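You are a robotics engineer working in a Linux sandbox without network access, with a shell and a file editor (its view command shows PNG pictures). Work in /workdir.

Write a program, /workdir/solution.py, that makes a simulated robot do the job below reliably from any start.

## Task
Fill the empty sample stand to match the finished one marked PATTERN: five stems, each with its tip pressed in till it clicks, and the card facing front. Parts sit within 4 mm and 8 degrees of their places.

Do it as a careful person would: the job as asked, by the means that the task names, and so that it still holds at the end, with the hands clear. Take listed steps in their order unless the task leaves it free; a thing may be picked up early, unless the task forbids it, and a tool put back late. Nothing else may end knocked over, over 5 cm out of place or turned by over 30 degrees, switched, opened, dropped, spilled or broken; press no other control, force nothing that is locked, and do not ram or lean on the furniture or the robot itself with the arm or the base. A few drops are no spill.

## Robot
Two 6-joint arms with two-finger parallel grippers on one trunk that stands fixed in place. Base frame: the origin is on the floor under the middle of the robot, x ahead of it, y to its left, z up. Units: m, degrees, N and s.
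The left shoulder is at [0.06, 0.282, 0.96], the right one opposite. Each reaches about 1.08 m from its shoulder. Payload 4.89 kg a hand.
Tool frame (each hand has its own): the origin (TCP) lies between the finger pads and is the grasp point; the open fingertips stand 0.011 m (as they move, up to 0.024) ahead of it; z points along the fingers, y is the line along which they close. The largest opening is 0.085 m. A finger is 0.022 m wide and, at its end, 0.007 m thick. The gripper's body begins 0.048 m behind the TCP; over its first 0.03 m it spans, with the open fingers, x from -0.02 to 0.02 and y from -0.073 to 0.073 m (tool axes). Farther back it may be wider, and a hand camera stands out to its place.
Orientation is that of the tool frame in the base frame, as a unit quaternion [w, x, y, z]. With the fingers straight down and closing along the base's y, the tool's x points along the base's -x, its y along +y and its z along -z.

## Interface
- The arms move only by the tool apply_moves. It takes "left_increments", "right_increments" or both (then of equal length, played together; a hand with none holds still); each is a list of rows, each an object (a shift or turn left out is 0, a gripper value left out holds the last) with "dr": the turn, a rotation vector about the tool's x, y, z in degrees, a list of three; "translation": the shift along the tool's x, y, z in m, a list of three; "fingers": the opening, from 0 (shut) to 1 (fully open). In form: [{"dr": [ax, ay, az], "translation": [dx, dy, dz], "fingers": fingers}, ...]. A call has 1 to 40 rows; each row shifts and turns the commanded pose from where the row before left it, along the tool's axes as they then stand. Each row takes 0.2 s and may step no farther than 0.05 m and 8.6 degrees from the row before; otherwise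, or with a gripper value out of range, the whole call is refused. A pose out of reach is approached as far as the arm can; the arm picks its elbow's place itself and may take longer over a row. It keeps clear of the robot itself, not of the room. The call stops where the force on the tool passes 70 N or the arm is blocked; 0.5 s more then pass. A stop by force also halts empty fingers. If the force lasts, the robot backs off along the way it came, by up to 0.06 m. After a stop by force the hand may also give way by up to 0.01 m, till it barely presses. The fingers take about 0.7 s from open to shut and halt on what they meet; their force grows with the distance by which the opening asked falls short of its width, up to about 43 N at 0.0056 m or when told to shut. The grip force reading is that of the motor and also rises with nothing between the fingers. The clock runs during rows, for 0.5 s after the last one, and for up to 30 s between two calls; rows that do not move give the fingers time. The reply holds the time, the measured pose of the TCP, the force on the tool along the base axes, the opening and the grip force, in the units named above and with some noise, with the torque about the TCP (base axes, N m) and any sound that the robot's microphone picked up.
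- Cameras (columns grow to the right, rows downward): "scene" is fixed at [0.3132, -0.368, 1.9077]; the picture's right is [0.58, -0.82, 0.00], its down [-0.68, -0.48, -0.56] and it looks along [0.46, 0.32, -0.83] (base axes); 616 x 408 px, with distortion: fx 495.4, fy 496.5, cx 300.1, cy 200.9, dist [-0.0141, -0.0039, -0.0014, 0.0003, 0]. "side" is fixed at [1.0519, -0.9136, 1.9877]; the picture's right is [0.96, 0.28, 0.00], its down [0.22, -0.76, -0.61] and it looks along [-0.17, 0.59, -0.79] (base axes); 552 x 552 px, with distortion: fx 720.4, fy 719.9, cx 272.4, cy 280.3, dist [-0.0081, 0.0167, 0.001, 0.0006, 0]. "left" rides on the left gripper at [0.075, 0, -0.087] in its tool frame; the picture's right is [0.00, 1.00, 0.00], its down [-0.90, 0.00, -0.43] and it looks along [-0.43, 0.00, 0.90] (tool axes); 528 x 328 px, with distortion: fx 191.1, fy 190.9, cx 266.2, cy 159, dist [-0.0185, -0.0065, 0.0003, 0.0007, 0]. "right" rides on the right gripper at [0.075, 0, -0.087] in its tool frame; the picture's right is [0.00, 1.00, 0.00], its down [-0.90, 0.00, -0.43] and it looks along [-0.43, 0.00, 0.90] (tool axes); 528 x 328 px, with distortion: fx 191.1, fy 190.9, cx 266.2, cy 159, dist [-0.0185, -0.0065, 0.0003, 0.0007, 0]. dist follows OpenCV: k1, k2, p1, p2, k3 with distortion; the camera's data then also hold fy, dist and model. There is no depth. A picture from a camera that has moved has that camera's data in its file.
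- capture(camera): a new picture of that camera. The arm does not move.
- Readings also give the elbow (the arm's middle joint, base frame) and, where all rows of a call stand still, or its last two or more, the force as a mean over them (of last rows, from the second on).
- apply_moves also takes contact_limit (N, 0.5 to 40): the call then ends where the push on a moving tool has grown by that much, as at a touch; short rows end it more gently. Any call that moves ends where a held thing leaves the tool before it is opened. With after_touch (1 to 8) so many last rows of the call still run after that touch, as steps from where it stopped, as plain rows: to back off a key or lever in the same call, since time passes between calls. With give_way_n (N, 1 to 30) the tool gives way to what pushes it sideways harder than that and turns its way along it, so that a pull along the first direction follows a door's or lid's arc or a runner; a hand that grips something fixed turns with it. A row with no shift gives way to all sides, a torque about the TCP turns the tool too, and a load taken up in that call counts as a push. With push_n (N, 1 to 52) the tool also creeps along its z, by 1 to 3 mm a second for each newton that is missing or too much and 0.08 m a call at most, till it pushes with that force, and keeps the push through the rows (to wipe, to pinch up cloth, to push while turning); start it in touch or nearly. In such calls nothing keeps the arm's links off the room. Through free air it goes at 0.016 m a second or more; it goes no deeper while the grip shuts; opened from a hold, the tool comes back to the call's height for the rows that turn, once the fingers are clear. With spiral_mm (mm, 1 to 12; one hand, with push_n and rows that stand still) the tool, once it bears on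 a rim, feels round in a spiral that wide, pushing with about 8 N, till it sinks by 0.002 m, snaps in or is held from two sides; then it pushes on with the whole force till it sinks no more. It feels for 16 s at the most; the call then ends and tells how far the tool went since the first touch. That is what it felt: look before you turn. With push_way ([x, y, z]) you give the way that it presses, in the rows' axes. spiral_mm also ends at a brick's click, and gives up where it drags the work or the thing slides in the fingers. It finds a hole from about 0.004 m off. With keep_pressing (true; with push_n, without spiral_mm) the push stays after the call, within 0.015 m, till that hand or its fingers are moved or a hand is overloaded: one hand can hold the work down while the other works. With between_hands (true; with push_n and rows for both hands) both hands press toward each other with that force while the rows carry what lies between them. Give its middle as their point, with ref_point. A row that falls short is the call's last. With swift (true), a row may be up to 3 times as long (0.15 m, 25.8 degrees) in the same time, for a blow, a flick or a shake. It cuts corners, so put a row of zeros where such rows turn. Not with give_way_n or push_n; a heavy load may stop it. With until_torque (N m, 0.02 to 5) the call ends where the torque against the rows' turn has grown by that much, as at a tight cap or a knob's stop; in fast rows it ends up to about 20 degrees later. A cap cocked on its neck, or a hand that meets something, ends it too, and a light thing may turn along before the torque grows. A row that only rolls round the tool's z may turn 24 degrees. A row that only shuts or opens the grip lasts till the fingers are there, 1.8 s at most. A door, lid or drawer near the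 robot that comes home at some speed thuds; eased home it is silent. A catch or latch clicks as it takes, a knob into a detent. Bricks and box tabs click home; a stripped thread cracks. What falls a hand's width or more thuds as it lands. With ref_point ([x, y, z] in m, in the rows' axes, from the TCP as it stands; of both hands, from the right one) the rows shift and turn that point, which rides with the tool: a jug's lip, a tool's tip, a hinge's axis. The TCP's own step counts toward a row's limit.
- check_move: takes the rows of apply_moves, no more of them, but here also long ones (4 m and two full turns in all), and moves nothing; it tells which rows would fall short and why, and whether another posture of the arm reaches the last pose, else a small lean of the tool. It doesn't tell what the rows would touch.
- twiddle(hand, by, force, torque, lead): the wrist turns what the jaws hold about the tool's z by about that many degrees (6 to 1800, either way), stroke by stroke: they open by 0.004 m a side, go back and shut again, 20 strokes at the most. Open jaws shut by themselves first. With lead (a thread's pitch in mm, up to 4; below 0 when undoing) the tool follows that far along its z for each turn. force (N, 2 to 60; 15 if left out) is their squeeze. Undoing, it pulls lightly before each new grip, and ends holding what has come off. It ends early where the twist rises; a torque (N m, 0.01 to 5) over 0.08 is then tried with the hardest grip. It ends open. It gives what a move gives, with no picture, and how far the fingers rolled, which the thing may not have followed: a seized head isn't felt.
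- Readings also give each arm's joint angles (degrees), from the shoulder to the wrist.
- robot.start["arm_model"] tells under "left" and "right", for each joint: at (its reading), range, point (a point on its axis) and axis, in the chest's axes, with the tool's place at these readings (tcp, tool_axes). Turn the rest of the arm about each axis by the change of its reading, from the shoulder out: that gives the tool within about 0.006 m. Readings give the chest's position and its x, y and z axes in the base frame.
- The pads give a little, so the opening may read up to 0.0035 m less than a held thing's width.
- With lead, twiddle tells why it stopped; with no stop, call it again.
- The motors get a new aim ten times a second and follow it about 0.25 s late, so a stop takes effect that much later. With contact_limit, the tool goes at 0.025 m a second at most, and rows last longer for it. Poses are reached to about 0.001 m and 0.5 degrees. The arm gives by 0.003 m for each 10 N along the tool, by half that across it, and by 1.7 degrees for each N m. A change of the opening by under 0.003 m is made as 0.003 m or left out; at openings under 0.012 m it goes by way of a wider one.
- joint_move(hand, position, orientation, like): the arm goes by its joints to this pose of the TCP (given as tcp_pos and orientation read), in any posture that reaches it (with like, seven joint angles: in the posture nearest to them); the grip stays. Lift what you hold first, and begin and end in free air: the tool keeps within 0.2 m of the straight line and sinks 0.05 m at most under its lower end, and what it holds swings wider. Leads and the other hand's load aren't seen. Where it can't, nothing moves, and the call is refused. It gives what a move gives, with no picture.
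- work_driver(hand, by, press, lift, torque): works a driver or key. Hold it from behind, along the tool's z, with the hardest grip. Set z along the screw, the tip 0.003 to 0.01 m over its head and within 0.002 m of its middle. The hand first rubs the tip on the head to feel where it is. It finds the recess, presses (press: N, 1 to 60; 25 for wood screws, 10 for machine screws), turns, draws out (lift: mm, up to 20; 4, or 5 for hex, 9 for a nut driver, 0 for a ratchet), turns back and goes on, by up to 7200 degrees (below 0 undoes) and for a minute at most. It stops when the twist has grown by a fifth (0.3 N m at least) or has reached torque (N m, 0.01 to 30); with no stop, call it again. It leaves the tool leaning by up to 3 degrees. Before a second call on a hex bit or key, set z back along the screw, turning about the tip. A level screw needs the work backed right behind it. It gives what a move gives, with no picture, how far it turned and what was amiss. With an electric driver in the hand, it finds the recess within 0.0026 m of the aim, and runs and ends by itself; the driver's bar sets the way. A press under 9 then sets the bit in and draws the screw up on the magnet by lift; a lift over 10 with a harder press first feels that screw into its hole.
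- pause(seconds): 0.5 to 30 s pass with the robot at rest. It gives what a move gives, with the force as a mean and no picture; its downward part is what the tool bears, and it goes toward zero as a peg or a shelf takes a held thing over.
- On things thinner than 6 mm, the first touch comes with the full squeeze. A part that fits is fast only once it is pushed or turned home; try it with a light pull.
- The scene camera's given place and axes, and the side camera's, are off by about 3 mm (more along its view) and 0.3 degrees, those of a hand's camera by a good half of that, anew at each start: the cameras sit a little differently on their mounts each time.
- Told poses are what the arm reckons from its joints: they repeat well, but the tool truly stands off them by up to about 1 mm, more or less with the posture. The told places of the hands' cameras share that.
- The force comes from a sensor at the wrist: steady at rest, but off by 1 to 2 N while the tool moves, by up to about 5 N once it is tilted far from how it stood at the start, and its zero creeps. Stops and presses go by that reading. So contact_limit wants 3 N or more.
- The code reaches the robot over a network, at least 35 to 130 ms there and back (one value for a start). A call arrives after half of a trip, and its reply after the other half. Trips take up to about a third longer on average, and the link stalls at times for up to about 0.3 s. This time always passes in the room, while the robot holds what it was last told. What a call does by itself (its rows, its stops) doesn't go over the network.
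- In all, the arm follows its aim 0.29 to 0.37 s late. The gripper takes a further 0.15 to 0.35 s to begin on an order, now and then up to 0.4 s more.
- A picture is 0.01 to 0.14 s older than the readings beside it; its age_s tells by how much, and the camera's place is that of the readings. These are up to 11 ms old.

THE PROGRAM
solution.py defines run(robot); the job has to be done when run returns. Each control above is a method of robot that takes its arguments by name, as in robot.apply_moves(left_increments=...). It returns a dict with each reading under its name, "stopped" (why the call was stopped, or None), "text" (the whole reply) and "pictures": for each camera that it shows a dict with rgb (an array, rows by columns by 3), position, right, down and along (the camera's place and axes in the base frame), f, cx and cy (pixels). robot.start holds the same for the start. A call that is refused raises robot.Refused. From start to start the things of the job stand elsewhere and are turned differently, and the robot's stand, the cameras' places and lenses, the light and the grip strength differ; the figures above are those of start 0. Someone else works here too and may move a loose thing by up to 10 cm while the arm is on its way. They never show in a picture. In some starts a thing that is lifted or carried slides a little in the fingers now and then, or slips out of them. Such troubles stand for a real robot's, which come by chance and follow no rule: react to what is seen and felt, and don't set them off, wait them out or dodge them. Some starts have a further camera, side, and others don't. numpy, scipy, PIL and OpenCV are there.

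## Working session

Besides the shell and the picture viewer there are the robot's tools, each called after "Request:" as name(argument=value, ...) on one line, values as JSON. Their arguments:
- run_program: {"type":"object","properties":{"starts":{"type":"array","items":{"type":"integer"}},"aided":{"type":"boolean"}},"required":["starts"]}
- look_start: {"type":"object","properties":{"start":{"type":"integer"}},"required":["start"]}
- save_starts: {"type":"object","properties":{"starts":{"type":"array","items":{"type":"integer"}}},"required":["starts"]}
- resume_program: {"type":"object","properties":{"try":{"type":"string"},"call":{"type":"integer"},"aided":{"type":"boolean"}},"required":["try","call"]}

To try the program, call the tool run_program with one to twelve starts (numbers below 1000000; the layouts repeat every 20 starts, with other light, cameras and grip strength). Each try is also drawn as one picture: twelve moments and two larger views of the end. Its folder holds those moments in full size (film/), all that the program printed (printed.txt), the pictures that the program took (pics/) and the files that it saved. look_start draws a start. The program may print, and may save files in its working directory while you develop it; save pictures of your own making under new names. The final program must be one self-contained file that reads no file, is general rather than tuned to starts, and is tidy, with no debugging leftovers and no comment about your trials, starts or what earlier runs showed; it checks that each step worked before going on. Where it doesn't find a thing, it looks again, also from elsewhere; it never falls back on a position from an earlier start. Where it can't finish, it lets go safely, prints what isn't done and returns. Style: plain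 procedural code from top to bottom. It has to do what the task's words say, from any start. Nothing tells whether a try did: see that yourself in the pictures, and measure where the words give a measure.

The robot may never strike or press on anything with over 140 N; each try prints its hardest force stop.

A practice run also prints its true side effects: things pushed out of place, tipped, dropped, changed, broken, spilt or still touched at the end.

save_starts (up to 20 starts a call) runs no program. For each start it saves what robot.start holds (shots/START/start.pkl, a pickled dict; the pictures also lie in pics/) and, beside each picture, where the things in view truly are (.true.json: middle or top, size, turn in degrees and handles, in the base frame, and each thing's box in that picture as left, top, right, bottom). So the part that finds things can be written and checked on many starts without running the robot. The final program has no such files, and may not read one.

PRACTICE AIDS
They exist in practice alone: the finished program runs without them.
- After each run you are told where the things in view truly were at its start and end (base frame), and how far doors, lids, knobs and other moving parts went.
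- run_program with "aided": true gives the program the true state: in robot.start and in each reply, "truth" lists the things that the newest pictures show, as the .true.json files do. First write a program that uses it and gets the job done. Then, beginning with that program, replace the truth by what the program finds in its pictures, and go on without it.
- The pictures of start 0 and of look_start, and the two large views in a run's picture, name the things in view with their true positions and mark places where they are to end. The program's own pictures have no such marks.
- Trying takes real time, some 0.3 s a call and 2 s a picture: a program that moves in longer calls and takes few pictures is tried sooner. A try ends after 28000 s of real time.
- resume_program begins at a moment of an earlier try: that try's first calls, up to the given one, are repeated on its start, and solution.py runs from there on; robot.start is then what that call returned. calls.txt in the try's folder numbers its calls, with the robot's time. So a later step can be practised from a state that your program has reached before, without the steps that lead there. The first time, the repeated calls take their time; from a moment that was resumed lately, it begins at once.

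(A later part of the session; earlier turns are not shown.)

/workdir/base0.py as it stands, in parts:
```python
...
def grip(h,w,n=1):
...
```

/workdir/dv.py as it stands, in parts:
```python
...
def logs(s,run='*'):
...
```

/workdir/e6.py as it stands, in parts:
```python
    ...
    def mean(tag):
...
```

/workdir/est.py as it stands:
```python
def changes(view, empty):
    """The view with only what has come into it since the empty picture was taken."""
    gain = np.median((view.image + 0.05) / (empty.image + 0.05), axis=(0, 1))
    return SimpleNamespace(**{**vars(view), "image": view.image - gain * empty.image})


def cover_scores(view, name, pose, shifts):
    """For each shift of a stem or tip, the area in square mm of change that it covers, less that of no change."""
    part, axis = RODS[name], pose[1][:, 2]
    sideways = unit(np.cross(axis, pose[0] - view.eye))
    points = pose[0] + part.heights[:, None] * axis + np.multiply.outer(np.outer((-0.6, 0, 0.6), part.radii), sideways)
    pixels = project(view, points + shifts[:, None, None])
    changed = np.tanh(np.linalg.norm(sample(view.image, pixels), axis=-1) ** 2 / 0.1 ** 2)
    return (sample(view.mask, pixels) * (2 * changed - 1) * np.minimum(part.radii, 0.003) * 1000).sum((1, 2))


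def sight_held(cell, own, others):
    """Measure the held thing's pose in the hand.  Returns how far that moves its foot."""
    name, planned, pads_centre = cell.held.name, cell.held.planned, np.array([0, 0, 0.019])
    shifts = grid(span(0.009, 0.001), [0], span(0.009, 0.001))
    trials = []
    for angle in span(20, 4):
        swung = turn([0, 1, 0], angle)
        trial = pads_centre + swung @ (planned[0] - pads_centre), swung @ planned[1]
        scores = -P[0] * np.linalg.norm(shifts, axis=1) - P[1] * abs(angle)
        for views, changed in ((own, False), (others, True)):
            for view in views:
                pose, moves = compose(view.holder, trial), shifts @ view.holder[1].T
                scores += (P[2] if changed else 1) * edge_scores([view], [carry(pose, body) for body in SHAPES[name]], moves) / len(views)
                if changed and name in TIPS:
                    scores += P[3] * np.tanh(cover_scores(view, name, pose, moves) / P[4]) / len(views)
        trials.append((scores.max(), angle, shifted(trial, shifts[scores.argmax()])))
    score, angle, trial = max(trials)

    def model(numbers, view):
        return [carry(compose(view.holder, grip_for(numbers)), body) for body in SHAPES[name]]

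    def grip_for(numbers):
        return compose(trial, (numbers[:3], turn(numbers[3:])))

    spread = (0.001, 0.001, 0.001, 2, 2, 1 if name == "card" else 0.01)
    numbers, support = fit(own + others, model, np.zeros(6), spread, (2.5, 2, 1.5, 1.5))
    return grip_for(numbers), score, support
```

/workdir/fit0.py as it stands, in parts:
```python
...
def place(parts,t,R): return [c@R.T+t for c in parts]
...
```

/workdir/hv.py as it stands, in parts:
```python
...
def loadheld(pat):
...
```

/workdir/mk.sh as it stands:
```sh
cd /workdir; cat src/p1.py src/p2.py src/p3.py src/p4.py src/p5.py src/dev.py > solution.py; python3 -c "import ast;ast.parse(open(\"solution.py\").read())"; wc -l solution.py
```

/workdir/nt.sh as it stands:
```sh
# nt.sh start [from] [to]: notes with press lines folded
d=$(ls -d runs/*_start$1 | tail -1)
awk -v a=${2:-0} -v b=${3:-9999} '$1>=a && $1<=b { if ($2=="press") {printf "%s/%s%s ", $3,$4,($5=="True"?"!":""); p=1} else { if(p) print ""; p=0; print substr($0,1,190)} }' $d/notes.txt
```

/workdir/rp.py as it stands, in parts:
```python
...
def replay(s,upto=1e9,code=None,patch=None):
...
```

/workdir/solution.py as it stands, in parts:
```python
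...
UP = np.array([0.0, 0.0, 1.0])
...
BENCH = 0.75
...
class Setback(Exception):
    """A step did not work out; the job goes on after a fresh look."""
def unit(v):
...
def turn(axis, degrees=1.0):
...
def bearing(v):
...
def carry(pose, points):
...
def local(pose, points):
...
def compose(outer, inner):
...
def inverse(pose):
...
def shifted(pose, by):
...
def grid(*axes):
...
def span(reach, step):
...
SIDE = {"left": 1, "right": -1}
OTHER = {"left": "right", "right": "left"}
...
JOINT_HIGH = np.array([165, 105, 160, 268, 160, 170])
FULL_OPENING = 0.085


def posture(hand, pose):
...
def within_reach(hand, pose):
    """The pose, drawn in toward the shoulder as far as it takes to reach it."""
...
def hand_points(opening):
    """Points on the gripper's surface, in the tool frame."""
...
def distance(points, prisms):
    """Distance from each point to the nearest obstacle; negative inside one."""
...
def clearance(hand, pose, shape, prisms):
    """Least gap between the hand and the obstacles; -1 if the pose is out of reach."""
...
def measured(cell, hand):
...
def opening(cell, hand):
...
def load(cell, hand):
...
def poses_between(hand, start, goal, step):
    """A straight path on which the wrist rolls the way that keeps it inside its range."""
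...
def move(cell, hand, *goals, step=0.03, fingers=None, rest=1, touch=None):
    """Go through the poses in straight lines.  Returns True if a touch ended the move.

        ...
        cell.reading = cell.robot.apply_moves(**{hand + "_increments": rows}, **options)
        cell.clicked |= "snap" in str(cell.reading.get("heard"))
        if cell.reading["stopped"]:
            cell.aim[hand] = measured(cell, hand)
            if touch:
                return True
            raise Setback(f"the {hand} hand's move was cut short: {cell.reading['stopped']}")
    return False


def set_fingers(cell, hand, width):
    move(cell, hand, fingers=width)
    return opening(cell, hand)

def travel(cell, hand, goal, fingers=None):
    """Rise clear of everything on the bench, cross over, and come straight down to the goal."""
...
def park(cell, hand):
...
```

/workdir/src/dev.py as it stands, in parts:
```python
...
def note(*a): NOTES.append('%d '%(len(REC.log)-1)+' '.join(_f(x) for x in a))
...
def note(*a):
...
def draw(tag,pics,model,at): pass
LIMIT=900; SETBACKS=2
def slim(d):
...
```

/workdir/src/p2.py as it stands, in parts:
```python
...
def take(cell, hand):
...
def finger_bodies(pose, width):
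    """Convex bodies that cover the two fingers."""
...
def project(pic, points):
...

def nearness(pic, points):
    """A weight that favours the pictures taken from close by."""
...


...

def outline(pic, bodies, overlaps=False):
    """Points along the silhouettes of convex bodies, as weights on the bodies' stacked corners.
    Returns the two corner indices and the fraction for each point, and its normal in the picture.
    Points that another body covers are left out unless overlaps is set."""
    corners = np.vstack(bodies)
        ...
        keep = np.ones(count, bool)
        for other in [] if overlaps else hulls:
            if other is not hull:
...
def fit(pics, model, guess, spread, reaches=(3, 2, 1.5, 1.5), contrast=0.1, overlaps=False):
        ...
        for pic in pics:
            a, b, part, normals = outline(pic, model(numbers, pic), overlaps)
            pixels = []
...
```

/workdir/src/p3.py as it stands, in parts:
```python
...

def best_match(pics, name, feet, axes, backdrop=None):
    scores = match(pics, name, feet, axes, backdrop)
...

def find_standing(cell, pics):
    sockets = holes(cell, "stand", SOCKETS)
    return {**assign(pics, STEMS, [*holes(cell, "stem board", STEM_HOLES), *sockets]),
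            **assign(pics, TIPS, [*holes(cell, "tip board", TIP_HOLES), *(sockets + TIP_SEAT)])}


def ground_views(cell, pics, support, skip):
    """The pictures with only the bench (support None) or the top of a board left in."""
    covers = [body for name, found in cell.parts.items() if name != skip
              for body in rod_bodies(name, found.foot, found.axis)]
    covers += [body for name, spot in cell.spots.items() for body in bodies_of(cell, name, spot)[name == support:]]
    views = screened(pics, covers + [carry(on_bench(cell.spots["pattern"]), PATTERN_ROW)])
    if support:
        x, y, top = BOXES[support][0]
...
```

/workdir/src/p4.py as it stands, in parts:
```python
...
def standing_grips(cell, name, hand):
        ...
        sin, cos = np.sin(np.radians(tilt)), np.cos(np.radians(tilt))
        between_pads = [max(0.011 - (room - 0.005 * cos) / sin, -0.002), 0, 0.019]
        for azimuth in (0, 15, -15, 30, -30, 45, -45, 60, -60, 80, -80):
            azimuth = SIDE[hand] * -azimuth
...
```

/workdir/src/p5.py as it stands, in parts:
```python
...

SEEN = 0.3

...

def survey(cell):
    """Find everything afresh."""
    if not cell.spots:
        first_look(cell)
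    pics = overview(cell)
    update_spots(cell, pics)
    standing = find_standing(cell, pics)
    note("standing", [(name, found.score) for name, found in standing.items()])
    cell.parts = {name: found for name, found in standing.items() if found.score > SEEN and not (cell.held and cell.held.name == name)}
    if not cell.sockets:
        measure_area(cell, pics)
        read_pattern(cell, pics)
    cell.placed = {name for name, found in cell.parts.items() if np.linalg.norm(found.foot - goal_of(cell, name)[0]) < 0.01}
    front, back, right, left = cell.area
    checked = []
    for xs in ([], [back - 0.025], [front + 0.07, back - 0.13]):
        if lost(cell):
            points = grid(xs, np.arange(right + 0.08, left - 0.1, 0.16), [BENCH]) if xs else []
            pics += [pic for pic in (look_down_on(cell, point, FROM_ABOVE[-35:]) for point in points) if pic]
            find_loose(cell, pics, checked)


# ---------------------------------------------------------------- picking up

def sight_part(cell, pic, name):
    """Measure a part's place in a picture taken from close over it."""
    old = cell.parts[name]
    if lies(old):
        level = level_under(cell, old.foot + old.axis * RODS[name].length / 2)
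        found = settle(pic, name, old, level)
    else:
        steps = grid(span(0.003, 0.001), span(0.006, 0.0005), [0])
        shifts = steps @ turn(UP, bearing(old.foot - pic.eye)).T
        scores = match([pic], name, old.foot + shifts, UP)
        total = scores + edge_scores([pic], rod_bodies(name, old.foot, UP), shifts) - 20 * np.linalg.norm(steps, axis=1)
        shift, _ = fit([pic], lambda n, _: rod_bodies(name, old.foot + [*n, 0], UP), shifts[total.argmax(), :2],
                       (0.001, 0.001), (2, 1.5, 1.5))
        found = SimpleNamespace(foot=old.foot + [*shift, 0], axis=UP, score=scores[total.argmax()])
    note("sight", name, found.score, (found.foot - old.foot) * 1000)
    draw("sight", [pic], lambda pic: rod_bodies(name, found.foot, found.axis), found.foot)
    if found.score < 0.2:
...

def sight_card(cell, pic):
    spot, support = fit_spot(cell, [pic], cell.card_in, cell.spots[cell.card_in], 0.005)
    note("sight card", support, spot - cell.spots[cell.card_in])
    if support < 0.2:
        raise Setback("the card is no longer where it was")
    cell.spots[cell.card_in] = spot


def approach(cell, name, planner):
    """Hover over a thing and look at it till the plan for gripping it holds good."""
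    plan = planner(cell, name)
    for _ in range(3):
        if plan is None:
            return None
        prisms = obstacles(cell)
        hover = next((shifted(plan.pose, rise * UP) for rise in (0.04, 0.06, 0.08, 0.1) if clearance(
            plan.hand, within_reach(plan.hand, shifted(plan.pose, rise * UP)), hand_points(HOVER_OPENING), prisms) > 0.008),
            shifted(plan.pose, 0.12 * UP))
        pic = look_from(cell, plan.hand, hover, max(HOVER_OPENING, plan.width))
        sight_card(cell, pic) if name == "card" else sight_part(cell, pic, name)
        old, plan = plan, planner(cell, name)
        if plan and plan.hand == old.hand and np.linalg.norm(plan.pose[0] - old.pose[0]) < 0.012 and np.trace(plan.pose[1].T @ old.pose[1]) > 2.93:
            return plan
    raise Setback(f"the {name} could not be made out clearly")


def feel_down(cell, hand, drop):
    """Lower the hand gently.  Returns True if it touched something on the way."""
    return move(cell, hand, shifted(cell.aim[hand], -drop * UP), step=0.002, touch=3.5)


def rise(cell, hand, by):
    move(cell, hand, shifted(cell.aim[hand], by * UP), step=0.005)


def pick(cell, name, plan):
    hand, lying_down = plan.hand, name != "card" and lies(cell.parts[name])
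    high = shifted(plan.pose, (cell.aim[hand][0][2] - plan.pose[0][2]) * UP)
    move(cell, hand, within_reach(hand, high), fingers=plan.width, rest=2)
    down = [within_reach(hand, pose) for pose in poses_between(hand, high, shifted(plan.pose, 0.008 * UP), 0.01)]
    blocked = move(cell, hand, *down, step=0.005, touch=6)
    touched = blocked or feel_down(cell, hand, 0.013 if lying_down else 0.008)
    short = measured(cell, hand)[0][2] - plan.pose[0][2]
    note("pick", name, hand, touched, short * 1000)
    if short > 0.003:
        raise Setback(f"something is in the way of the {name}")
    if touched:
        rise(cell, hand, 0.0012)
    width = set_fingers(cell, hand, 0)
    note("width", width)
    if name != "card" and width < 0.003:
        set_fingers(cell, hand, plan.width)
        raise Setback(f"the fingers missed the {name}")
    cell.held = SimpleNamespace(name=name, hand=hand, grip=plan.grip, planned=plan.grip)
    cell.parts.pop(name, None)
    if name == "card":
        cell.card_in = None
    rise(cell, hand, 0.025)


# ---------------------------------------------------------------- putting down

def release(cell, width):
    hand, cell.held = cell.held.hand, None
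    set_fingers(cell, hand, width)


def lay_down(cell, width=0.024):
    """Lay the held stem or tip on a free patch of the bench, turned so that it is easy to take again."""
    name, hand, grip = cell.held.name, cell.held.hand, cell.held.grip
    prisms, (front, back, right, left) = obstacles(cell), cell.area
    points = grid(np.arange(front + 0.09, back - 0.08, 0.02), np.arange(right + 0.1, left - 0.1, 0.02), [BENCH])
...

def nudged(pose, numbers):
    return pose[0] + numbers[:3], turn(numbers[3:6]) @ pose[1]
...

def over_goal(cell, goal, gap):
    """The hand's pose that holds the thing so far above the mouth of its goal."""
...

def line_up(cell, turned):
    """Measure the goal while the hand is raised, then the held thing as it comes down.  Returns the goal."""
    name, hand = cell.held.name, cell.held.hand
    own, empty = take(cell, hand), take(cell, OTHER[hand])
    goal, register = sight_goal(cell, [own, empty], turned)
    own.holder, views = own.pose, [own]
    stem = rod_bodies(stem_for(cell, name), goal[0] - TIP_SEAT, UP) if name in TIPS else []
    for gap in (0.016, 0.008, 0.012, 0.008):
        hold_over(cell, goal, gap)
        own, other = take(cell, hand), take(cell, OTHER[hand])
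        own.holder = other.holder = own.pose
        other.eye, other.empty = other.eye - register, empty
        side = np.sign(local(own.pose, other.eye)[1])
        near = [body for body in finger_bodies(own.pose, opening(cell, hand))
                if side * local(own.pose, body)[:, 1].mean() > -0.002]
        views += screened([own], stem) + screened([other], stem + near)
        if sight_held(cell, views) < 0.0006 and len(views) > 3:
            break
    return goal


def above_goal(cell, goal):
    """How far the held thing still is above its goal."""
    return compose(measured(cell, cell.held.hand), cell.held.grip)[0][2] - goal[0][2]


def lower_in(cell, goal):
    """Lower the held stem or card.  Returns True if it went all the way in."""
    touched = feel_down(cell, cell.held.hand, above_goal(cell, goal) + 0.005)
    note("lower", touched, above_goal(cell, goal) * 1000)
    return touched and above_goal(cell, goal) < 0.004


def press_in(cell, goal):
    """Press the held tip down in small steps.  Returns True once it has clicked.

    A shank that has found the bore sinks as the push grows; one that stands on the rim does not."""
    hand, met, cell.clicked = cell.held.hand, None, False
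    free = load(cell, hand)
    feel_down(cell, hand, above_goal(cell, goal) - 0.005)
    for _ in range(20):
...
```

Request:
resume_program(try="020_start120", call=321, aided=true)

```text
start 120: the program ran to its end; ended at 674 s after 20 calls; force stops 0; side effects: head flock is still touched; picture: runs/025_start120/film.png
truly, at the start (base frame, m): empty sample stand middle [0.857, -0.108, 0.765], turned -82.0 degrees; header card middle [0.906, -0.38, 0.808], turned -90.0 degrees; pink sample stem middle [0.748, 0.11, 0.784], turned -94.0 degrees; white sample stem middle [0.758, 0.248, 0.784], turned -94.0 degrees; blue sample stem middle [0.744, 0.064, 0.784], turned -94.0 degrees; gold sample stem middle [0.755, 0.202, 0.784], turned -94.0 degrees; green sample stem middle [0.751, 0.156, 0.784], turned -94.0 degrees; mascara brush middle [0.938, -0.151, 0.754], turned 152.0 degrees; silicone tip middle [0.759, -0.403, 0.756], turned -20.0 degrees; large flocked tip middle [0.828, -0.464, 0.775], turned 118.0 degrees; steel ball tip middle [0.831, -0.38, 0.771], turned -90.0 degrees; lip brush middle [0.769, -0.099, 0.754], turned -172.0 degrees; stem board middle [0.751, 0.156, 0.756], turned -94.0 degrees; pattern stand middle [0.901, 0.186, 0.803], turned -89.0 degrees; tip board middle [0.866, -0.38, 0.765], turned -90.0 degrees; flocked tip middle [0.754, 0.507, 0.757], turned -71.0 degrees
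truly, at the end (base frame, m): empty sample stand middle [0.857, -0.107, 0.765], turned -82.0 degrees; header card middle [0.907, -0.369, 0.809], turned -83.0 degrees; pink sample stem middle [0.831, -0.026, 0.785], turned -130.0 degrees; white sample stem middle [0.837, -0.068, 0.785], turned -101.0 degrees; blue sample stem middle [0.844, -0.109, 0.785], turned -101.0 degrees; gold sample stem middle [0.85, -0.151, 0.785], turned -125.0 degrees; green sample stem middle [0.856, -0.193, 0.785], turned -102.0 degrees; mascara brush middle [0.831, -0.026, 0.824], turned 172.0 degrees; silicone tip middle [0.837, -0.068, 0.821], turned -121.0 degrees; large flocked tip middle [0.831, -0.461, 0.78], turned 115.0 degrees; steel ball tip middle [0.801, -0.358, 0.754], turned 165.0 degrees; lip brush middle [0.769, -0.099, 0.754], turned -172.0 degrees; tip board middle [0.865, -0.375, 0.768], turned -83.0 degrees; finished wand middle [1.047, -0.397, 0.763], turned 96.0 degrees; finished wand middle [1.047, -0.364, 0.763], turned 92.0 degrees; parts tray middle [1.05, -0.4, 0.767], turned -92.0 degrees
wait [-2.2, -0.7, 0.1] 0.0239 [-44. -81.  24.] 8 [0.866, -0.38, 0.765] -90.0 0
3 [-0.7, 0.8, -0.4] 0.0239 [-44. -81.  24.] 7 [0.866, -0.38, 0.765] -90.0 0
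touch [-0.5, 0.4, 1.8] 0.0239 [-43. -81.  24.] 1 [0.866, -0.38, 0.765] -90.0 0
shut [-0.6, 0.1, -0.3] 0.0097 [-42. -81.  24.] 1 [0.865, -0.38, 0.765] -90.0 0
tilt3 [-2.7, -0.9, 3.9] 0.0097 [-43. -81.  24.] 1 [0.866, -0.38, 0.765] -90.0 0
tilt11 [-2.4, -0.2, 2.8] 0.0097 [-43. -82.  25.] 5 [0.867, -0.379, 0.769] -90.0 4
tilt19 [-1.6, -1.6, 0.1] 0.0097 [-43. -81.  27.] 13 [0.868, -0.38, 0.775] -90.0 10
tilt27 [-1.6, 0.0, -0.4] 0.0097 [-45. -81.  28.] 21 [0.87, -0.38, 0.78] -90.0 16
tilt35 [-2.6, 0.2, 0.3] 0.0097 [-45. -82.  29.] 27 [0.872, -0.38, 0.784] -91.0 20
tilt43 [-1.7, -3.9, 0.5] 0.0097 [-45. -82.  25.] 20 [0.868, -0.375, 0.765] -85.0 0
up [-1.7, 1.5, -4.0] 0.0097 [-44. -81.  29.] 9 [0.865, -0.374, 0.768] -83.0 3
```

```bash
cd /workdir; sh nt.sh 135 | grep -A200 'sight flocked' | grep -v -e held -e goal | paste - - | cut -c1-170 | head -30; python3 - <<'E'
from rp import *
for s in (125,131,134,136):
    L=logs(s,'020'); print([r['right_opening'] for n,k,r in L if n=='apply_moves' and r['right_opening']<0.004][:14],[r['right_gripper_force'] for n,k,r in L if n=='apply_moves' and r['right_opening']<0.004][:3])
for s in (120,132):
    L=logs(s,'020')
    for i,(n,k,r) in enumerate(L):
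        if isinstance(r,dict) and 'left the tool' in str(r.get('stopped')):
            h=list(k)[0][:-11]; print(s,i,r['stopped'][:30],len(k[h+'_increments']),r[h+'_tcp_pos'],L[i-1][2][h+'_tcp_pos'],r[h+'_opening'],r[h+'_gripper_force'],r.get('heard'),L[i+1][2].get(h+'_opening'))
E
```

```text
210 sight flocked tip 0.250 [3.2 -0.691 0.000]	213 pick flocked tip right False -0.069
214 width 0.010	229 peck [0 0]
-0.100/4.2 0.100/3.1 0.400/2.2 0.000/0.246 0.100/-0.654 	237 peck [1.3 0]
0.900/3.6 0.500/2.3 0.400/1.5 0.600/0.546 0.700/-1.4 	245 peck [-1.3 0]
0.300/3.7 0.100/2.6 0.600/1.7 0.400/0.746 0.200/-1.2 	262 peck [0 0]
-0.400/4.1 -0.400/3.1 -0.600/1.3 -0.500/0.345 -0.800/-0.755 	270 peck [0.600 1.2]
0.300/3.8 0.500/2.8 0.300/1.7 0.300/0.245 0.300/-0.955 	278 peck [-0.600 -1.2]
0.200/4.0 0.400/2.2 0.500/1.0 0.400/0.045 0.300/-0.955 	286 peck [-0.600 1.2]
0.200/3.9 0.400/2.9 0.400/1.8 0.300/0.045 -0.200/-0.955 	294 peck [0.600 -1.2]
0.300/4.2 4.6/3.9 6.9/3.8 9.0/3.5 	316 peck [0 0]
0.400/3.9 0.600/3.0 0.100/1.1 0.000/0.023 0.000/-0.971 	324 peck [2.6 0]
0.400/4.2 0.200/3.2 0.300/2.1 0.400/0.223 0.400/-0.877 	332 peck [-2.6 0]
0.000/4.4 -0.100/3.4 -0.100/2.5 -0.400/1.4 -0.400/-0.571 	340 peck [3.9 0]
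0.100/4.3 2.3/4.0 4.5/3.9 6.6/3.8 8.7/3.7 	348 peck [-3.9 0]
0.300/3.6 0.500/2.8 0.600/1.4 0.300/0.629 0.600/-0.371 	356 SETBACK the flocked tip would not go in
375 spot pattern [0.687 0.184 -0.333] 2.0 0.857	375 spot stand [0.682 -0.081 -10.2] 0.567 0.869
375 spot tip board [0.665 -0.329 -0.057] 0.777 0.697	375 spot stem board [0.580 0.195 0.120] 0 0.942
375 standing [[pink stem 0.430] [white stem 0.495] [blue stem 0.540] [gold stem 0.497] [green stem 0.519] [lip brush 0.105] [mascara brush 0.425] [silicone tip 0.726] [fl
378 settle lip brush [[1.0 0.750] [0.891 0.502]]	396 peck [0 0]
-0.300/3.9 0.000/2.7 -0.500/1.9 -0.500/0.867 2.2/-0.333 4.3/-0.481 6.8/-0.613 8.5/-0.690 	407 peck [1.3 0]
4.6/5.2 6.5/5.1 8.7/5.0 	413 peck [-1.3 0]
0.000/4.6 0.200/2.8 0.200/1.6 0.300/0.834 0.900/-0.166 	433 peck [0 0]
0.400/4.5 0.100/2.7 0.000/1.8 0.400/0.669 0.400/-0.331 	441 peck [0.600 1.2]
0.100/3.8 0.400/2.2 0.300/0.969 0.400/0.069 0.400/-0.731 	449 peck [-0.600 -1.2]
0.100/4.4 0.200/3.4 0.000/1.5 -0.600/0.469 -0.200/-0.631 	457 peck [-0.600 1.2]
0.000/4.4 0.000/2.5 0.100/1.4 -0.100/0.569 0.000/-0.631 	465 peck [0.600 -1.2]
0.500/3.8 0.200/2.8 0.100/1.8 0.300/0.169 0.000/-0.931 	485 peck [0 0]
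-0.300/4.3 -0.400/3.0 -0.600/2.1 -0.300/0.518 0.000/-0.682 	493 peck [2.6 0]
0.400/3.5 0.100/2.4 0.200/1.4 0.500/0.618 0.500/-1.1 	501 peck [-2.6 0]
0.200/3.5 0.200/2.6 -0.100/1.6 0.000/0.518 0.000/-1.5 	509 peck [3.9 0]
[0.0021, 0.0021, 0.0021, 0.0021, 0.0021, 0.0021, 0.0021, 0.0021, 0.0021, 0.0021, 0.0021, 0.0021, 0.0021, 0.0021] [33.9, 33.3, 33.5]
[] []
[0.0019, 0.0019, 0.0019, 0.0019, 0.0019, 0.0019, 0.0019, 0.0019, 0.0019] [19.4, 19.2, 19.8]
[0.0019, 0.0019, 0.0019, 0.0019, 0.0019, 0.0019, 0.0019, 0.0019] [35.3, 34.6, 35.3]
120 213 stopped in row 18 (right hand) 24 [0.7584, -0.2384, 0.8995] [0.7591, -0.4019, 0.8003] 0.0 24.7 thud 0.0
132 128 stopped in row 4 (left hand):  22 [0.6448, 0.2141, 0.9293] [0.6447, 0.2141, 0.8406] 0.0 33.1 None 0.0
```

```bash
cd /workdir; python3 - <<'E'
import re
def sub(f,a,b,n=1):
    s=open(f).read(); assert s.count(a)>=1,(f,a); open(f,'w').write(s.replace(a,b) if n==0 else s.replace(a,b,n))
def cut(f,a,b,new):
    s=open(f).read(); i=s.index(a); j=s.index(b,i) if b else len(s); open(f,'w').write(s[:i]+new+s[j:])
p1,p2,p3,p4,p5=['src/p%d.py'%i for i in range(1,6)]
# p1
sub(p1,'''        cell.clicked |= "snap" in str(cell.reading.get("heard"))
        if cell.reading["stopped"]:
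            cell.aim[hand] = measured(cell, hand)
            if touch:
                return True
            raise Setback(f"the {hand} hand's move was cut short: {cell.reading['stopped']}")
''','''        cell.clicked |= "snap" in str(cell.reading.get("heard"))
        stopped = cell.reading["stopped"]
        if stopped:
            cell.aim[hand] = measured(cell, hand)
        if cell.held and opening(cell, cell.held.hand) < EMPTY:
            name, cell.held = cell.held.name, None
            raise Setback(f"the {name} slipped out of the fingers")
        if stopped and touch:
            return True
        if stopped:
            raise Setback(f"the {hand} hand's move was cut short: {stopped}")
''')
sub(p1,'FULL_OPENING = 0.085\n','FULL_OPENING = 0.085\nEMPTY = 0.0008\n')
# p2
sub(p2,'def outline(pic, bodies, overlaps=False):','def outline(pic, bodies):')
sub(p2,'are left out unless overlaps is set.','are left out.')
sub(p2,'for other in [] if overlaps else hulls:','for other in hulls:')
sub(p2,', overlaps=False','',0); sub(p2,', overlaps)',')',0)
cut(p2,'def nearness(','def nearness(','''def changes(view, empty):
    """The view with only what has come into it since the empty picture was taken."""
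    gain = np.median((view.image + 0.05) / (empty.image + 0.05), axis=(0, 1))
    return SimpleNamespace(**{**vars(view), "image": view.image - gain * empty.image})


''')
# p3
cut(p3,'def find_standing(','def ground_views(','''def find_standing(cell, pics):
    """The best place for each stem and tip among the holes of its board, or else at its goal."""
    places = {**assign(pics, STEMS, holes(cell, "stem board", STEM_HOLES)),
              **assign(pics, TIPS, holes(cell, "tip board", TIP_HOLES))}
    for name in RODS:
        foot = goal_of(cell, name)[0]
        score = standing_near(pics, name, foot).score
        if score > places[name].score and (name in STEMS or places[stem_for(cell, name)].index is None):
            places[name] = SimpleNamespace(index=None, foot=foot, axis=UP, score=score)
    return places


''')
cut(p3,'def best_match(','def best_match(','''def cover_scores(view, name, pose, shifts):
    """For each shift of a stem or tip, the square mm of change that it covers, less those of no change."""
    part, axis = RODS[name], pose[1][:, 2]
    across = np.multiply.outer(np.outer((-0.6, 0, 0.6), part.radii), unit(np.cross(axis, pose[0] - view.eye)))
    pixels = project(view, pose[0] + part.heights[:, None] * axis + across + shifts[:, None, None])
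    changed = np.tanh((np.linalg.norm(sample(view.image, pixels), axis=-1) / 0.1) ** 2)
    return (sample(view.mask, pixels) * (2 * changed - 1) * np.minimum(part.radii, 0.003) * 1000).sum((1, 2))


''')
# p4: shallower grip on standing tips
sub(p4,'''        between_pads = [max(0.011 - (room - 0.005 * cos) / sin, -0.002), 0, 0.019]
''','''        between_pads = [max(0.011 - (room - 0.004 * cos) / sin, -0.002), 0, 0.02]
''')
# p5
cut(p5,'def survey(','def sight_card(','''def survey(cell):
    """Look over the bench: where the stands, boards and parts are, and what is in place."""
    if not cell.spots:
        first_look(cell)
    pics = overview(cell)
    update_spots(cell, pics)
    if not cell.sockets:
        measure_area(cell, pics)
        read_pattern(cell, pics)
    standing = find_standing(cell, pics)
    note("standing", [(name[:3], found.index, found.score) for name, found in standing.items()])
    cell.parts = {name: found for name, found in cell.parts.items() if lies(found)}
    cell.parts.update({name: standing[name] for name in lost(cell) if standing[name].score > SEEN})
    cell.placed = {name for name in cell.parts if at_goal(cell, name) and (name in STEMS or name in cell.pressed)}
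    front, back, right, left = cell.area
    checked = []
    for xs in ([], [back - 0.025], [front + 0.07, back - 0.13]):
        if lost(cell):
            points = grid(xs, np.arange(right + 0.08, left - 0.1, 0.16), [BENCH]) if xs else []
            pics += [pic for pic in (look_down_on(cell, point, FROM_ABOVE[-35:]) for point in points) if pic]
            find_loose(cell, pics, checked)


def at_goal(cell, name):
    return np.linalg.norm(cell.parts[name].foot - goal_of(cell, name)[0]) < 0.006


# ---------------------------------------------------------------- picking up

def sight_part(cell, pic, name):
    """Measure a part's place in a picture taken from close over it.  Returns how far it was off."""
    old = cell.parts.pop(name)
    if lies(old):
        found = settle(pic, name, old, level_under(cell, old.foot + old.axis * RODS[name].length / 2))
    else:
        steps = grid(span(0.004, 0.001), span(0.006, 0.0005), [0])
        shifts = steps @ turn(UP, bearing(old.foot - pic.eye)).T
        scores = match([pic], name, old.foot + shifts, UP)
        edges = edge_scores([pic], rod_bodies(name, old.foot, UP), shifts)
        best = np.argmax(scores + edges - abs(steps) @ [80, 15, 0])
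        found = SimpleNamespace(foot=old.foot + shifts[best], axis=UP, score=scores[best])
    note("sight", name, found.score, (found.foot - old.foot) * 1000)
    draw("sight", [pic], lambda pic: rod_bodies(name, found.foot, found.axis), found.foot)
    if found.score < SEEN:
        raise Setback(f"the {name} is no longer where it was")
    cell.parts[name] = found
    return np.linalg.norm(found.foot - old.foot) + 0.02 * np.linalg.norm(found.axis - old.axis)


''')
cut(p5,'def sight_card(','def feel_down(','''def sight_card(cell, pic):
    old = cell.spots[cell.card_in]
    spot, support = fit_spot(cell, [pic], cell.card_in, old, 0.005)
    note("sight card", support, spot - old)
    if support < 0.35:
        raise Setback("the card is no longer where it was")
    cell.spots[cell.card_in] = spot
    return np.linalg.norm(spot[:2] - old[:2])


def hover(cell, plan):
    """Bring the open hand over the place where it is to grip."""
    prisms, shape = obstacles(cell), hand_points(HOVER_OPENING)
    poses = [within_reach(plan.hand, shifted(plan.pose, high * UP)) for high in (0.04, 0.06, 0.08, 0.1, 0.12)]
    park(cell, OTHER[plan.hand])
    travel(cell, plan.hand, next((pose for pose in poses if clearance(plan.hand, pose, shape, prisms) > 0.008), poses[-1]),
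           max(HOVER_OPENING, plan.width))


def approach(cell, name, planner):
    """Hover over a thing and look at it till its place is certain.  Returns the plan for gripping it."""
    plan, certain = planner(cell, name), False
    for _ in range(4):
        if plan is None:
            return None
        hover(cell, plan)
        if certain:
            return plan
        pic = take(cell, plan.hand)
        certain = (sight_card(cell, pic) if name == "card" else sight_part(cell, pic, name)) < 0.004
        old, plan = plan, planner(cell, name)
        if (plan and plan.hand == old.hand and np.linalg.norm(plan.pose[0] - old.pose[0]) < 0.012
                and np.trace(plan.pose[1].T @ old.pose[1]) > 2.93):
            return plan
    raise Setback(f"the {name} could not be made out clearly")


''')
cut(p5,'def rise(','def nudged(','''def rise(cell, hand, by):
    move(cell, hand, shifted(cell.aim[hand], by * UP), step=0.005, rest=3)


def grasp(cell, name, plan):
    """Go down round a thing and shut the fingers.  Returns the force reading of the free hand."""
    hand, lying_down = plan.hand, name != "card" and lies(cell.parts[name])
    high = shifted(plan.pose, (cell.aim[hand][0][2] - plan.pose[0][2]) * UP)
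    move(cell, hand, within_reach(hand, high), fingers=plan.width, rest=3)
    free = load(cell, hand)
    down = [within_reach(hand, pose) for pose in poses_between(hand, high, shifted(plan.pose, 0.008 * UP), 0.01)]
    touched = move(cell, hand, *down, step=0.005, touch=6) or feel_down(cell, hand, 0.013 if lying_down else 0.008)
    short = measured(cell, hand)[0][2] - plan.pose[0][2]
    note("pick", name, hand, touched, short * 1000)
    cell.parts.pop(name, None)
    if short > 0.003:
        raise Setback(f"something is in the way of the {name}")
    if touched:
        rise(cell, hand, 0.0012)
    width = set_fingers(cell, hand, 0)
    note("width", width * 1000)
    if width < EMPTY:
        set_fingers(cell, hand, plan.width)
        raise Setback(f"the fingers missed the {name}")
    cell.held = SimpleNamespace(name=name, hand=hand, grip=plan.grip, planned=plan.grip, width=plan.width)
    return free


def pick(cell, name, plan):
    free = grasp(cell, name, plan)
    if name == "card":
        cell.card_in = None
    rise(cell, plan.hand, 0.01)
    note("lift", load(cell, plan.hand) - free)
    if name != "card" and load(cell, plan.hand) < free - 2.5:
        rise(cell, plan.hand, -0.0095)
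        release(cell)
        raise Setback(f"the {name} sticks in its board")
    rise(cell, plan.hand, 0.015)


# ---------------------------------------------------------------- putting down

def release(cell):
    held, cell.held = cell.held, None
    set_fingers(cell, held.hand, min(held.width, 0.03))


def lay_down(cell):
    """Lay the held stem or tip on a free patch of the bench, if may be so that it is easy to take again."""
    name, hand = cell.held.name, cell.held.hand
    prisms, (front, back, right, left) = obstacles(cell), cell.area
    points = grid(np.arange(front + 0.09, back - 0.08, 0.02), np.arange(right + 0.1, left - 0.1, 0.02), [BENCH])
    room = np.minimum(distance(points, prisms), 0.06) - 0.03 * abs(points[:, 1] - cell.spots["stand"][1] + 0.12)
    choice = None
    for point, facing, lean in itertools.product(points[np.argsort(-room)[:20]], (-135, 135, -100, 100, -45, 45), (1, -1)):
        foot, axis = (value[0] for value in lying(name, point[None], np.array([facing])))
        axes = turn(UP, facing + 90 - 90 * lean) @ turn([0, 1, 0], lean * RODS[name].lie)
        pose = compose((foot, axes), inverse(cell.held.grip))
        if clearance(hand, pose, hand_points(0.03), prisms) > 0.008:
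            cell.parts[name] = SimpleNamespace(foot=foot, axis=axis)
            handy = plan_pick(cell, name)
            choice = (pose, cell.parts[name]) if handy or not choice else choice
            del cell.parts[name]
            if handy:
                break
    if choice is None:
        raise Setback(f"there is no room to lay the {name} down")
    park(cell, OTHER[hand])
    travel(cell, hand, shifted(choice[0], 0.04 * UP))
    feel_down(cell, hand, 0.048)
    rise(cell, hand, 0.001)
    release(cell)
    rise(cell, hand, 0.02)
    cell.parts[name] = choice[1]


''')
cut(p5,'def sight_held(','def over_goal(','''def sight_held(cell, own, others):
    """Measure the held thing's pose in the hand.  Returns how far that moves its foot.

    own are the holding hand's pictures, others the changes that the watching hand sees."""
    name, planned, pads_centre = cell.held.name, cell.held.planned, np.array([0, 0, 0.019])
    shifts = grid(span(0.009, 0.001), [0], span(0.009, 0.001))
    trials = []
    for angle in span(20, 4):
        swung = turn([0, 1, 0], angle)
        trial = pads_centre + swung @ (planned[0] - pads_centre), swung @ planned[1]
        scores = -12 * np.linalg.norm(shifts, axis=1) - 0.012 * abs(angle)
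        for views, weight in ((own, 1), (others, 0.5)):
            for view in views:
                pose, moves = compose(view.holder, trial), shifts @ view.holder[1].T
                scores += weight * edge_scores([view], [carry(pose, body) for body in SHAPES[name]], moves) / len(views)
                if views is others and name in RODS:
                    scores += 0.6 * np.tanh(cover_scores(view, name, pose, moves) / (40 if name in TIPS else 200)) / len(views)
        trials.append((scores.max(), angle, shifted(trial, shifts[scores.argmax()])))
    score, angle, trial = max(trials)

    def grip_for(numbers):
        return compose(trial, (numbers[:3], turn(numbers[3:])))

    def model(numbers, view):
        return [carry(compose(view.holder, grip_for(numbers)), body) for body in SHAPES[name]]

    spread = (0.001, 0.001, 0.001, 2, 2, 1 if name == "card" else 0.01)
    numbers, support = fit(own + others, model, np.zeros(6), spread, (2.5, 2, 1.5, 1.5))
    old, cell.held.grip = cell.held.grip, grip_for(numbers)
    note("held", name, score, angle, support, local(planned, cell.held.grip[0]) * 1000,
         Rotation.from_matrix(planned[1].T @ cell.held.grip[1]).as_rotvec(degrees=True))
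    draw("held", [own[-1], others[-1]], lambda view: model(numbers, view), carry(own[-1].holder, cell.held.grip[0]))
    return np.linalg.norm(cell.held.grip[0] - old[0])


''')
cut(p5,'def line_up(',None,'''def line_up(cell, turned):
    """Measure the goal while the hand is raised, then the held thing as it comes down.  Returns the goal."""
    name, hand = cell.held.name, cell.held.hand
    first, empty = take(cell, hand), take(cell, OTHER[hand])
    goal, register = sight_goal(cell, [first, empty], turned)
    first.holder, own, others = first.pose, [first], []
    stem = rod_bodies(stem_for(cell, name), goal[0] - TIP_SEAT, UP) if name in TIPS else []
    for gap in (0.016, 0.008, 0.012, 0.008):
        hold_over(cell, goal, gap)
        near, far = take(cell, hand), take(cell, OTHER[hand])
        near.holder = far.holder = near.pose
        far.eye = far.eye - register
        side = np.sign(local(near.pose, far.eye)[1])
        finger = [body for body in finger_bodies(near.pose, opening(cell, hand))
                  if side * local(near.pose, body)[:, 1].mean() > -0.002]
        own += screened([near], stem)
        others += screened([far if name == "card" else changes(far, empty)], stem + finger)
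        if sight_held(cell, own, others) < 0.0006 and len(others) > 1:
            break
    return goal


def above_goal(cell, goal):
    """How far the held thing still is above its goal."""
    return compose(measured(cell, cell.held.hand), cell.held.grip)[0][2] - goal[0][2]


def lower_in(cell, goal):
    """Lower the held stem or card.  Tells whether it went "in", stood on the "rim" or met "air"."""
    touched = feel_down(cell, cell.held.hand, above_goal(cell, goal) + 0.006)
    note("lower", touched, above_goal(cell, goal) * 1000)
    return "air" if not touched else "in" if above_goal(cell, goal) < 0.0055 else "rim"


def press_in(cell, goal):
    """Press the held tip down in small steps.  Tells whether it clicked "in", stood on the "rim" or met "air".

    A shank that has found the bore sinks as the push grows; one that stands on the rim does not."""
    hand, met, cell.clicked = cell.held.hand, None, False
    free = load(cell, hand)
    feel_down(cell, hand, max(above_goal(cell, goal) - 0.005, 0))
    for _ in range(24):
        move(cell, hand, shifted(cell.aim[hand], -0.0012 * UP), rest=2)
        push, left = load(cell, hand) - free, above_goal(cell, goal)
        note("press", push, left * 1000, cell.clicked)
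        if cell.clicked:
            rise(cell, hand, max(0.0006 * push - 0.001, 0.001))
            cell.pressed.add(cell.held.name)
            return "in"
        if met is None and push > 2:
            met = left
        if left < -0.002 if met is None else push > (8 if met - left < 0.0012 else 24) or met - left > 0.009:
            break
    return "air" if met is None or met < 0.001 else "rim"


def feel_for(cell, goal):
    """Try the likeliest places round the goal in turn.  Returns True once the held thing is in."""
    name, hand = cell.held.name, cell.held.hand
    offsets = grid(span(0.0072, 0.0004), span(0.004, 0.0004), [0])
    apart = np.linalg.norm(offsets[:, None] - offsets, axis=-1)
    belief = (1 + ((offsets / [0.002, 0.0012, 1]) ** 2).sum(1)) ** -2.0
    for _ in range(6):
        best = np.argmax((apart < 0.001) @ belief)
        hold_over(cell, shifted(goal, goal[1] @ offsets[best]), 0.004)
        note("peck", offsets[best, :2] * 1000)
        outcome = press_in(cell, goal) if name in TIPS else lower_in(cell, goal)
        if outcome == "in":
            return True
        belief[apart[best] < (0.0037 if outcome == "air" else 0.001)] *= 0.03
        rise(cell, hand, depth_of(name) + 0.007 - min(above_goal(cell, goal), depth_of(name)))
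    return False


def put(cell):
    name, hand = cell.held.name, cell.held.hand
    plan = plan_put(cell, name, hand, cell.held.grip)
    if plan is None:
        raise Setback(f"the {name} can't be brought to its place as it is held")
    turned, view = plan
    park(cell, OTHER[hand])
    travel(cell, hand, over_goal(cell, goal_of(cell, name, turned), RAISED))
    travel(cell, OTHER[hand], view, WATCH_OPENING)
    for _ in range(2):
        goal = line_up(cell, turned)
        if feel_for(cell, goal):
            release(cell)
            cell.placed.add(name)
            if name == "card":
                cell.card_in = "stand"
            else:
                cell.parts[name] = SimpleNamespace(foot=goal[0], axis=UP)
            park(cell, OTHER[hand])
            return
        hold_over(cell, goal, RAISED)
    raise Setback(f"the {name} would not go in")


# ---------------------------------------------------------------- the job

def unfinished(cell):
    names = sorted(RODS, key=lambda name: (name in TIPS, cell.sockets.get(name, 0)))
    return [name for name in names if name not in cell.placed] + ["card"] * (cell.card_in != "stand")


def ready(cell, name):
    if name == "card":
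        return cell.card_in == "tip board"
    return name in cell.parts and (name in STEMS or stem_for(cell, name) in cell.placed)


def fit_in(cell, name):
    """Bring a thing to its place, first laying it elsewhere if it lies awkwardly."""
    plan = approach(cell, name, plan_pick)
    if plan is None and name != "card" and lies(cell.parts[name]):
        rescue = approach(cell, name, plan_rescue)
        if rescue:
            pick(cell, name, rescue)
            lay_down(cell)
            plan = approach(cell, name, plan_pick)
    if plan and name in TIPS and at_goal(cell, name):
        grasp(cell, name, plan)
        press_in(cell, goal_of(cell, name))
        release(cell)
    elif plan:
        pick(cell, name, plan)
        put(cell)


def withdraw(cell):
    for hand in sorted(SIDE, key=lambda hand: -cell.aim[hand][0][2]):
        park(cell, hand)


def run(robot):
    cell = SimpleNamespace(robot=robot, reading=robot.start, aim={}, mounts={}, lens_shift={}, white={}, held=None,
                           clicked=False, area=(0.70, 0.77, -0.45, 0.45), spots={}, parts={}, sockets={},
                           placed=set(), pressed=set(), card_in="tip board")
    for hand in SIDE:
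        pose, raw = measured(cell, hand), robot.start["pictures"][hand]
        cell.aim[hand], cell.lens_shift[hand], cell.white[hand] = pose, np.zeros(3), np.float32([200] * 3)
        cell.mounts[hand] = local(pose, raw["position"]), np.array([raw["right"], raw["down"], raw["along"]]) @ pose[1]
    tries = dict.fromkeys([*RODS, "card"], 0)
    for _ in range(14):
        try:
            if cell.held and cell.held.name in RODS:
                lay_down(cell)
            withdraw(cell)
            survey(cell)
            if cell.held:
                put(cell)
            left = [name for name in unfinished(cell) if tries[name] < 6]
            if not left:
                break
            for name in sorted(left, key=lambda name: (name == "card", tries[name] > 1)):
                tries[name] += 1
                if ready(cell, name):
                    fit_in(cell, name)
        except (Setback, robot.Refused) as trouble:
            print("Setback:", trouble)
            note("SETBACK", trouble)
    withdraw(cell)
    print("Not done: " + ", ".join(unfinished(cell)) if unfinished(cell) else "The stand matches the pattern.")
''')
sub(p5,'SEEN = 0.3','SEEN = 0.24')
sub('src/dev.py','LIMIT=900; SETBACKS=2','LIMIT=1100; SETBACKS=4')
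E
sh mk.sh; python3 -m pyflakes solution.py 2>/dev/null | head
```

```text
1594 solution.py
```

```bash
cd /workdir; python3 - <<'E'
def sub(f,a,b):
    s=open(f).read(); assert a in s,(f,a); open(f,'w').write(s.replace(a,b,1))
sub('src/p5.py','''    cell.parts.update({name: standing[name] for name in lost(cell) if standing[name].score > SEEN})
''','''    for name in lost(cell):
        if standing[name].score > (SEEN / 2 if name in cell.placed and standing[name].index is None else SEEN):
            cell.parts[name] = standing[name]
''')
E
cat > t19.py <<'E'
from hv import *
def draw(*a): pass
np.set_printoptions(precision=1)
E=[];O=[]
for x in loadheld('020_*'):
    if x['name'] not in STEMS: continue
    V=x['views'][:5]; own=[v for v in V if not hasattr(v,'empty')]; oth=[changes(v,v.empty) for v in V if hasattr(v,'empty')]
    cell=SimpleNamespace(held=SimpleNamespace(name=x['name'],planned=x['planned'],grip=x['planned']))
    sight_held(cell,own,oth); g=cell.held.grip
    t=x['truth']; h=x['views'][-1].holder; p=compose(h,g); po=compose(h,x['grip']); L=RODS[x['name']].length
    ax=turn(UP,bearing(h[1][:,2])); 
    e=(carry(p,[0,0,L/2])-t['centre'])@ax*1000; eo=(carry(po,[0,0,L/2])-t['centre'])@ax*1000
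    E.append(e); O.append(eo)
    if not x['ok'] or x['peck']!='[0 0]' or np.linalg.norm(p[0]-po[0])>0.001: print(x['s'],x['i'],x['name'][:3],x['ok'],x['peck'].ljust(12),'new-old',(p[0]-po[0])@ax*1000,'err',e,'old',eo,'tilt %d/%d/%d'%(np.degrees(np.arccos(min(p[1][2,2],1))),np.degrees(np.arccos(min(po[1][2,2],1))),t['tilt']))
print(np.mean(E,0),np.std(E,0),np.mean(O,0),np.std(O,0))
E
python3 t19.py
```

```text
Traceback (most recent call last):
  File "/workdir/t19.py", line 9, in <module>
    sight_held(cell,own,oth); g=cell.held.grip
    ~~~~~~~~~~^^^^^^^^^^^^^^
  File "<string>", line 1369, in sight_held
  File "/workdir/dv.py", line 48, in draw
    for b in bodies:
             ^^^^^^
TypeError: 'function' object is not iterable
```

```bash
cd /workdir; echo 'def draw(*a): pass' >> hv.py; python3 t19.py
```

```text
120 160 gol False [-1.3 0]     new-old [0. 0. 0.] err [-0.7 -0.2  0.8] old [-0.6 -0.2  0.7] tilt 1/0/1
125 96 blu True [-1.3 0]     new-old [ 0.1 -0.   0.1] err [ 0.4 -0.7  1. ] old [ 0.4 -0.7  0.9] tilt 1/1/1
125 145 gre False [-1.3 0]     new-old [0. 0. 0.] err [-0.8  0.4  0.5] old [-0.6  0.4  0.5] tilt 1/0/0
127 177 gre True [-1.3 0]     new-old [-0.1  0.   0. ] err [-0.1  0.1  0.6] old [-0.1  0.1  0.5] tilt 0/0/0
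136 74 whi True [-1.3 0]     new-old [ 0.  0. -0.] err [-0.2  0.   0.2] old [-0.1  0.2  0.2] tilt 0/0/1
[-0.6 -0.   0.3] [0.5 0.4 0.4] [-0.5 -0.   0.3] [0.5 0.4 0.4]
```

```bash
cd /workdir; sh mk.sh; python3 - <<'E'
from rp import *
G=replay('runs/020_start131',upto=70,code=open('solution.py').read()); print('\n'.join(G['NOTES'][-8:]))
E
```

```text
1596 solution.py
Setback: the right hand fell short of its goal
replay stops at 31
29 spot pattern [0.918 0.332 5.2] 2.0 0.622
29 spot stand [0.884 0.021 13.8] 0.752 0.605
29 spot tip board [0.859 -0.244 3.0] 0.904 0.664
29 spot stem board [0.751 0.300 11.5] 1.1 0.839
29 pattern [[pink stem 0 0.450] [white stem 1 0.526] [blue stem 2 0.552] [gold stem 3 0.476] [green stem 4 0.461] [lip brush 4 0.576] [mascara brush 0 0.451] [silicone tip 1 0.757] [flocked tip 2 0.789] [steel ball tip 3 0.404]]
29 standing [[pin 3 0.592] [whi 0 0.568] [blu 4 0.543] [gol 1 0.552] [gre 2 0.606] [lip 1 0.023] [mas 0 0.029] [sil 4 0.744] [flo 3 0.609] [ste 2 0.493]]
30 SETBACK the right hand fell short of its goal
30 END real 10.2 cpu 10.2 sim 70.0
```

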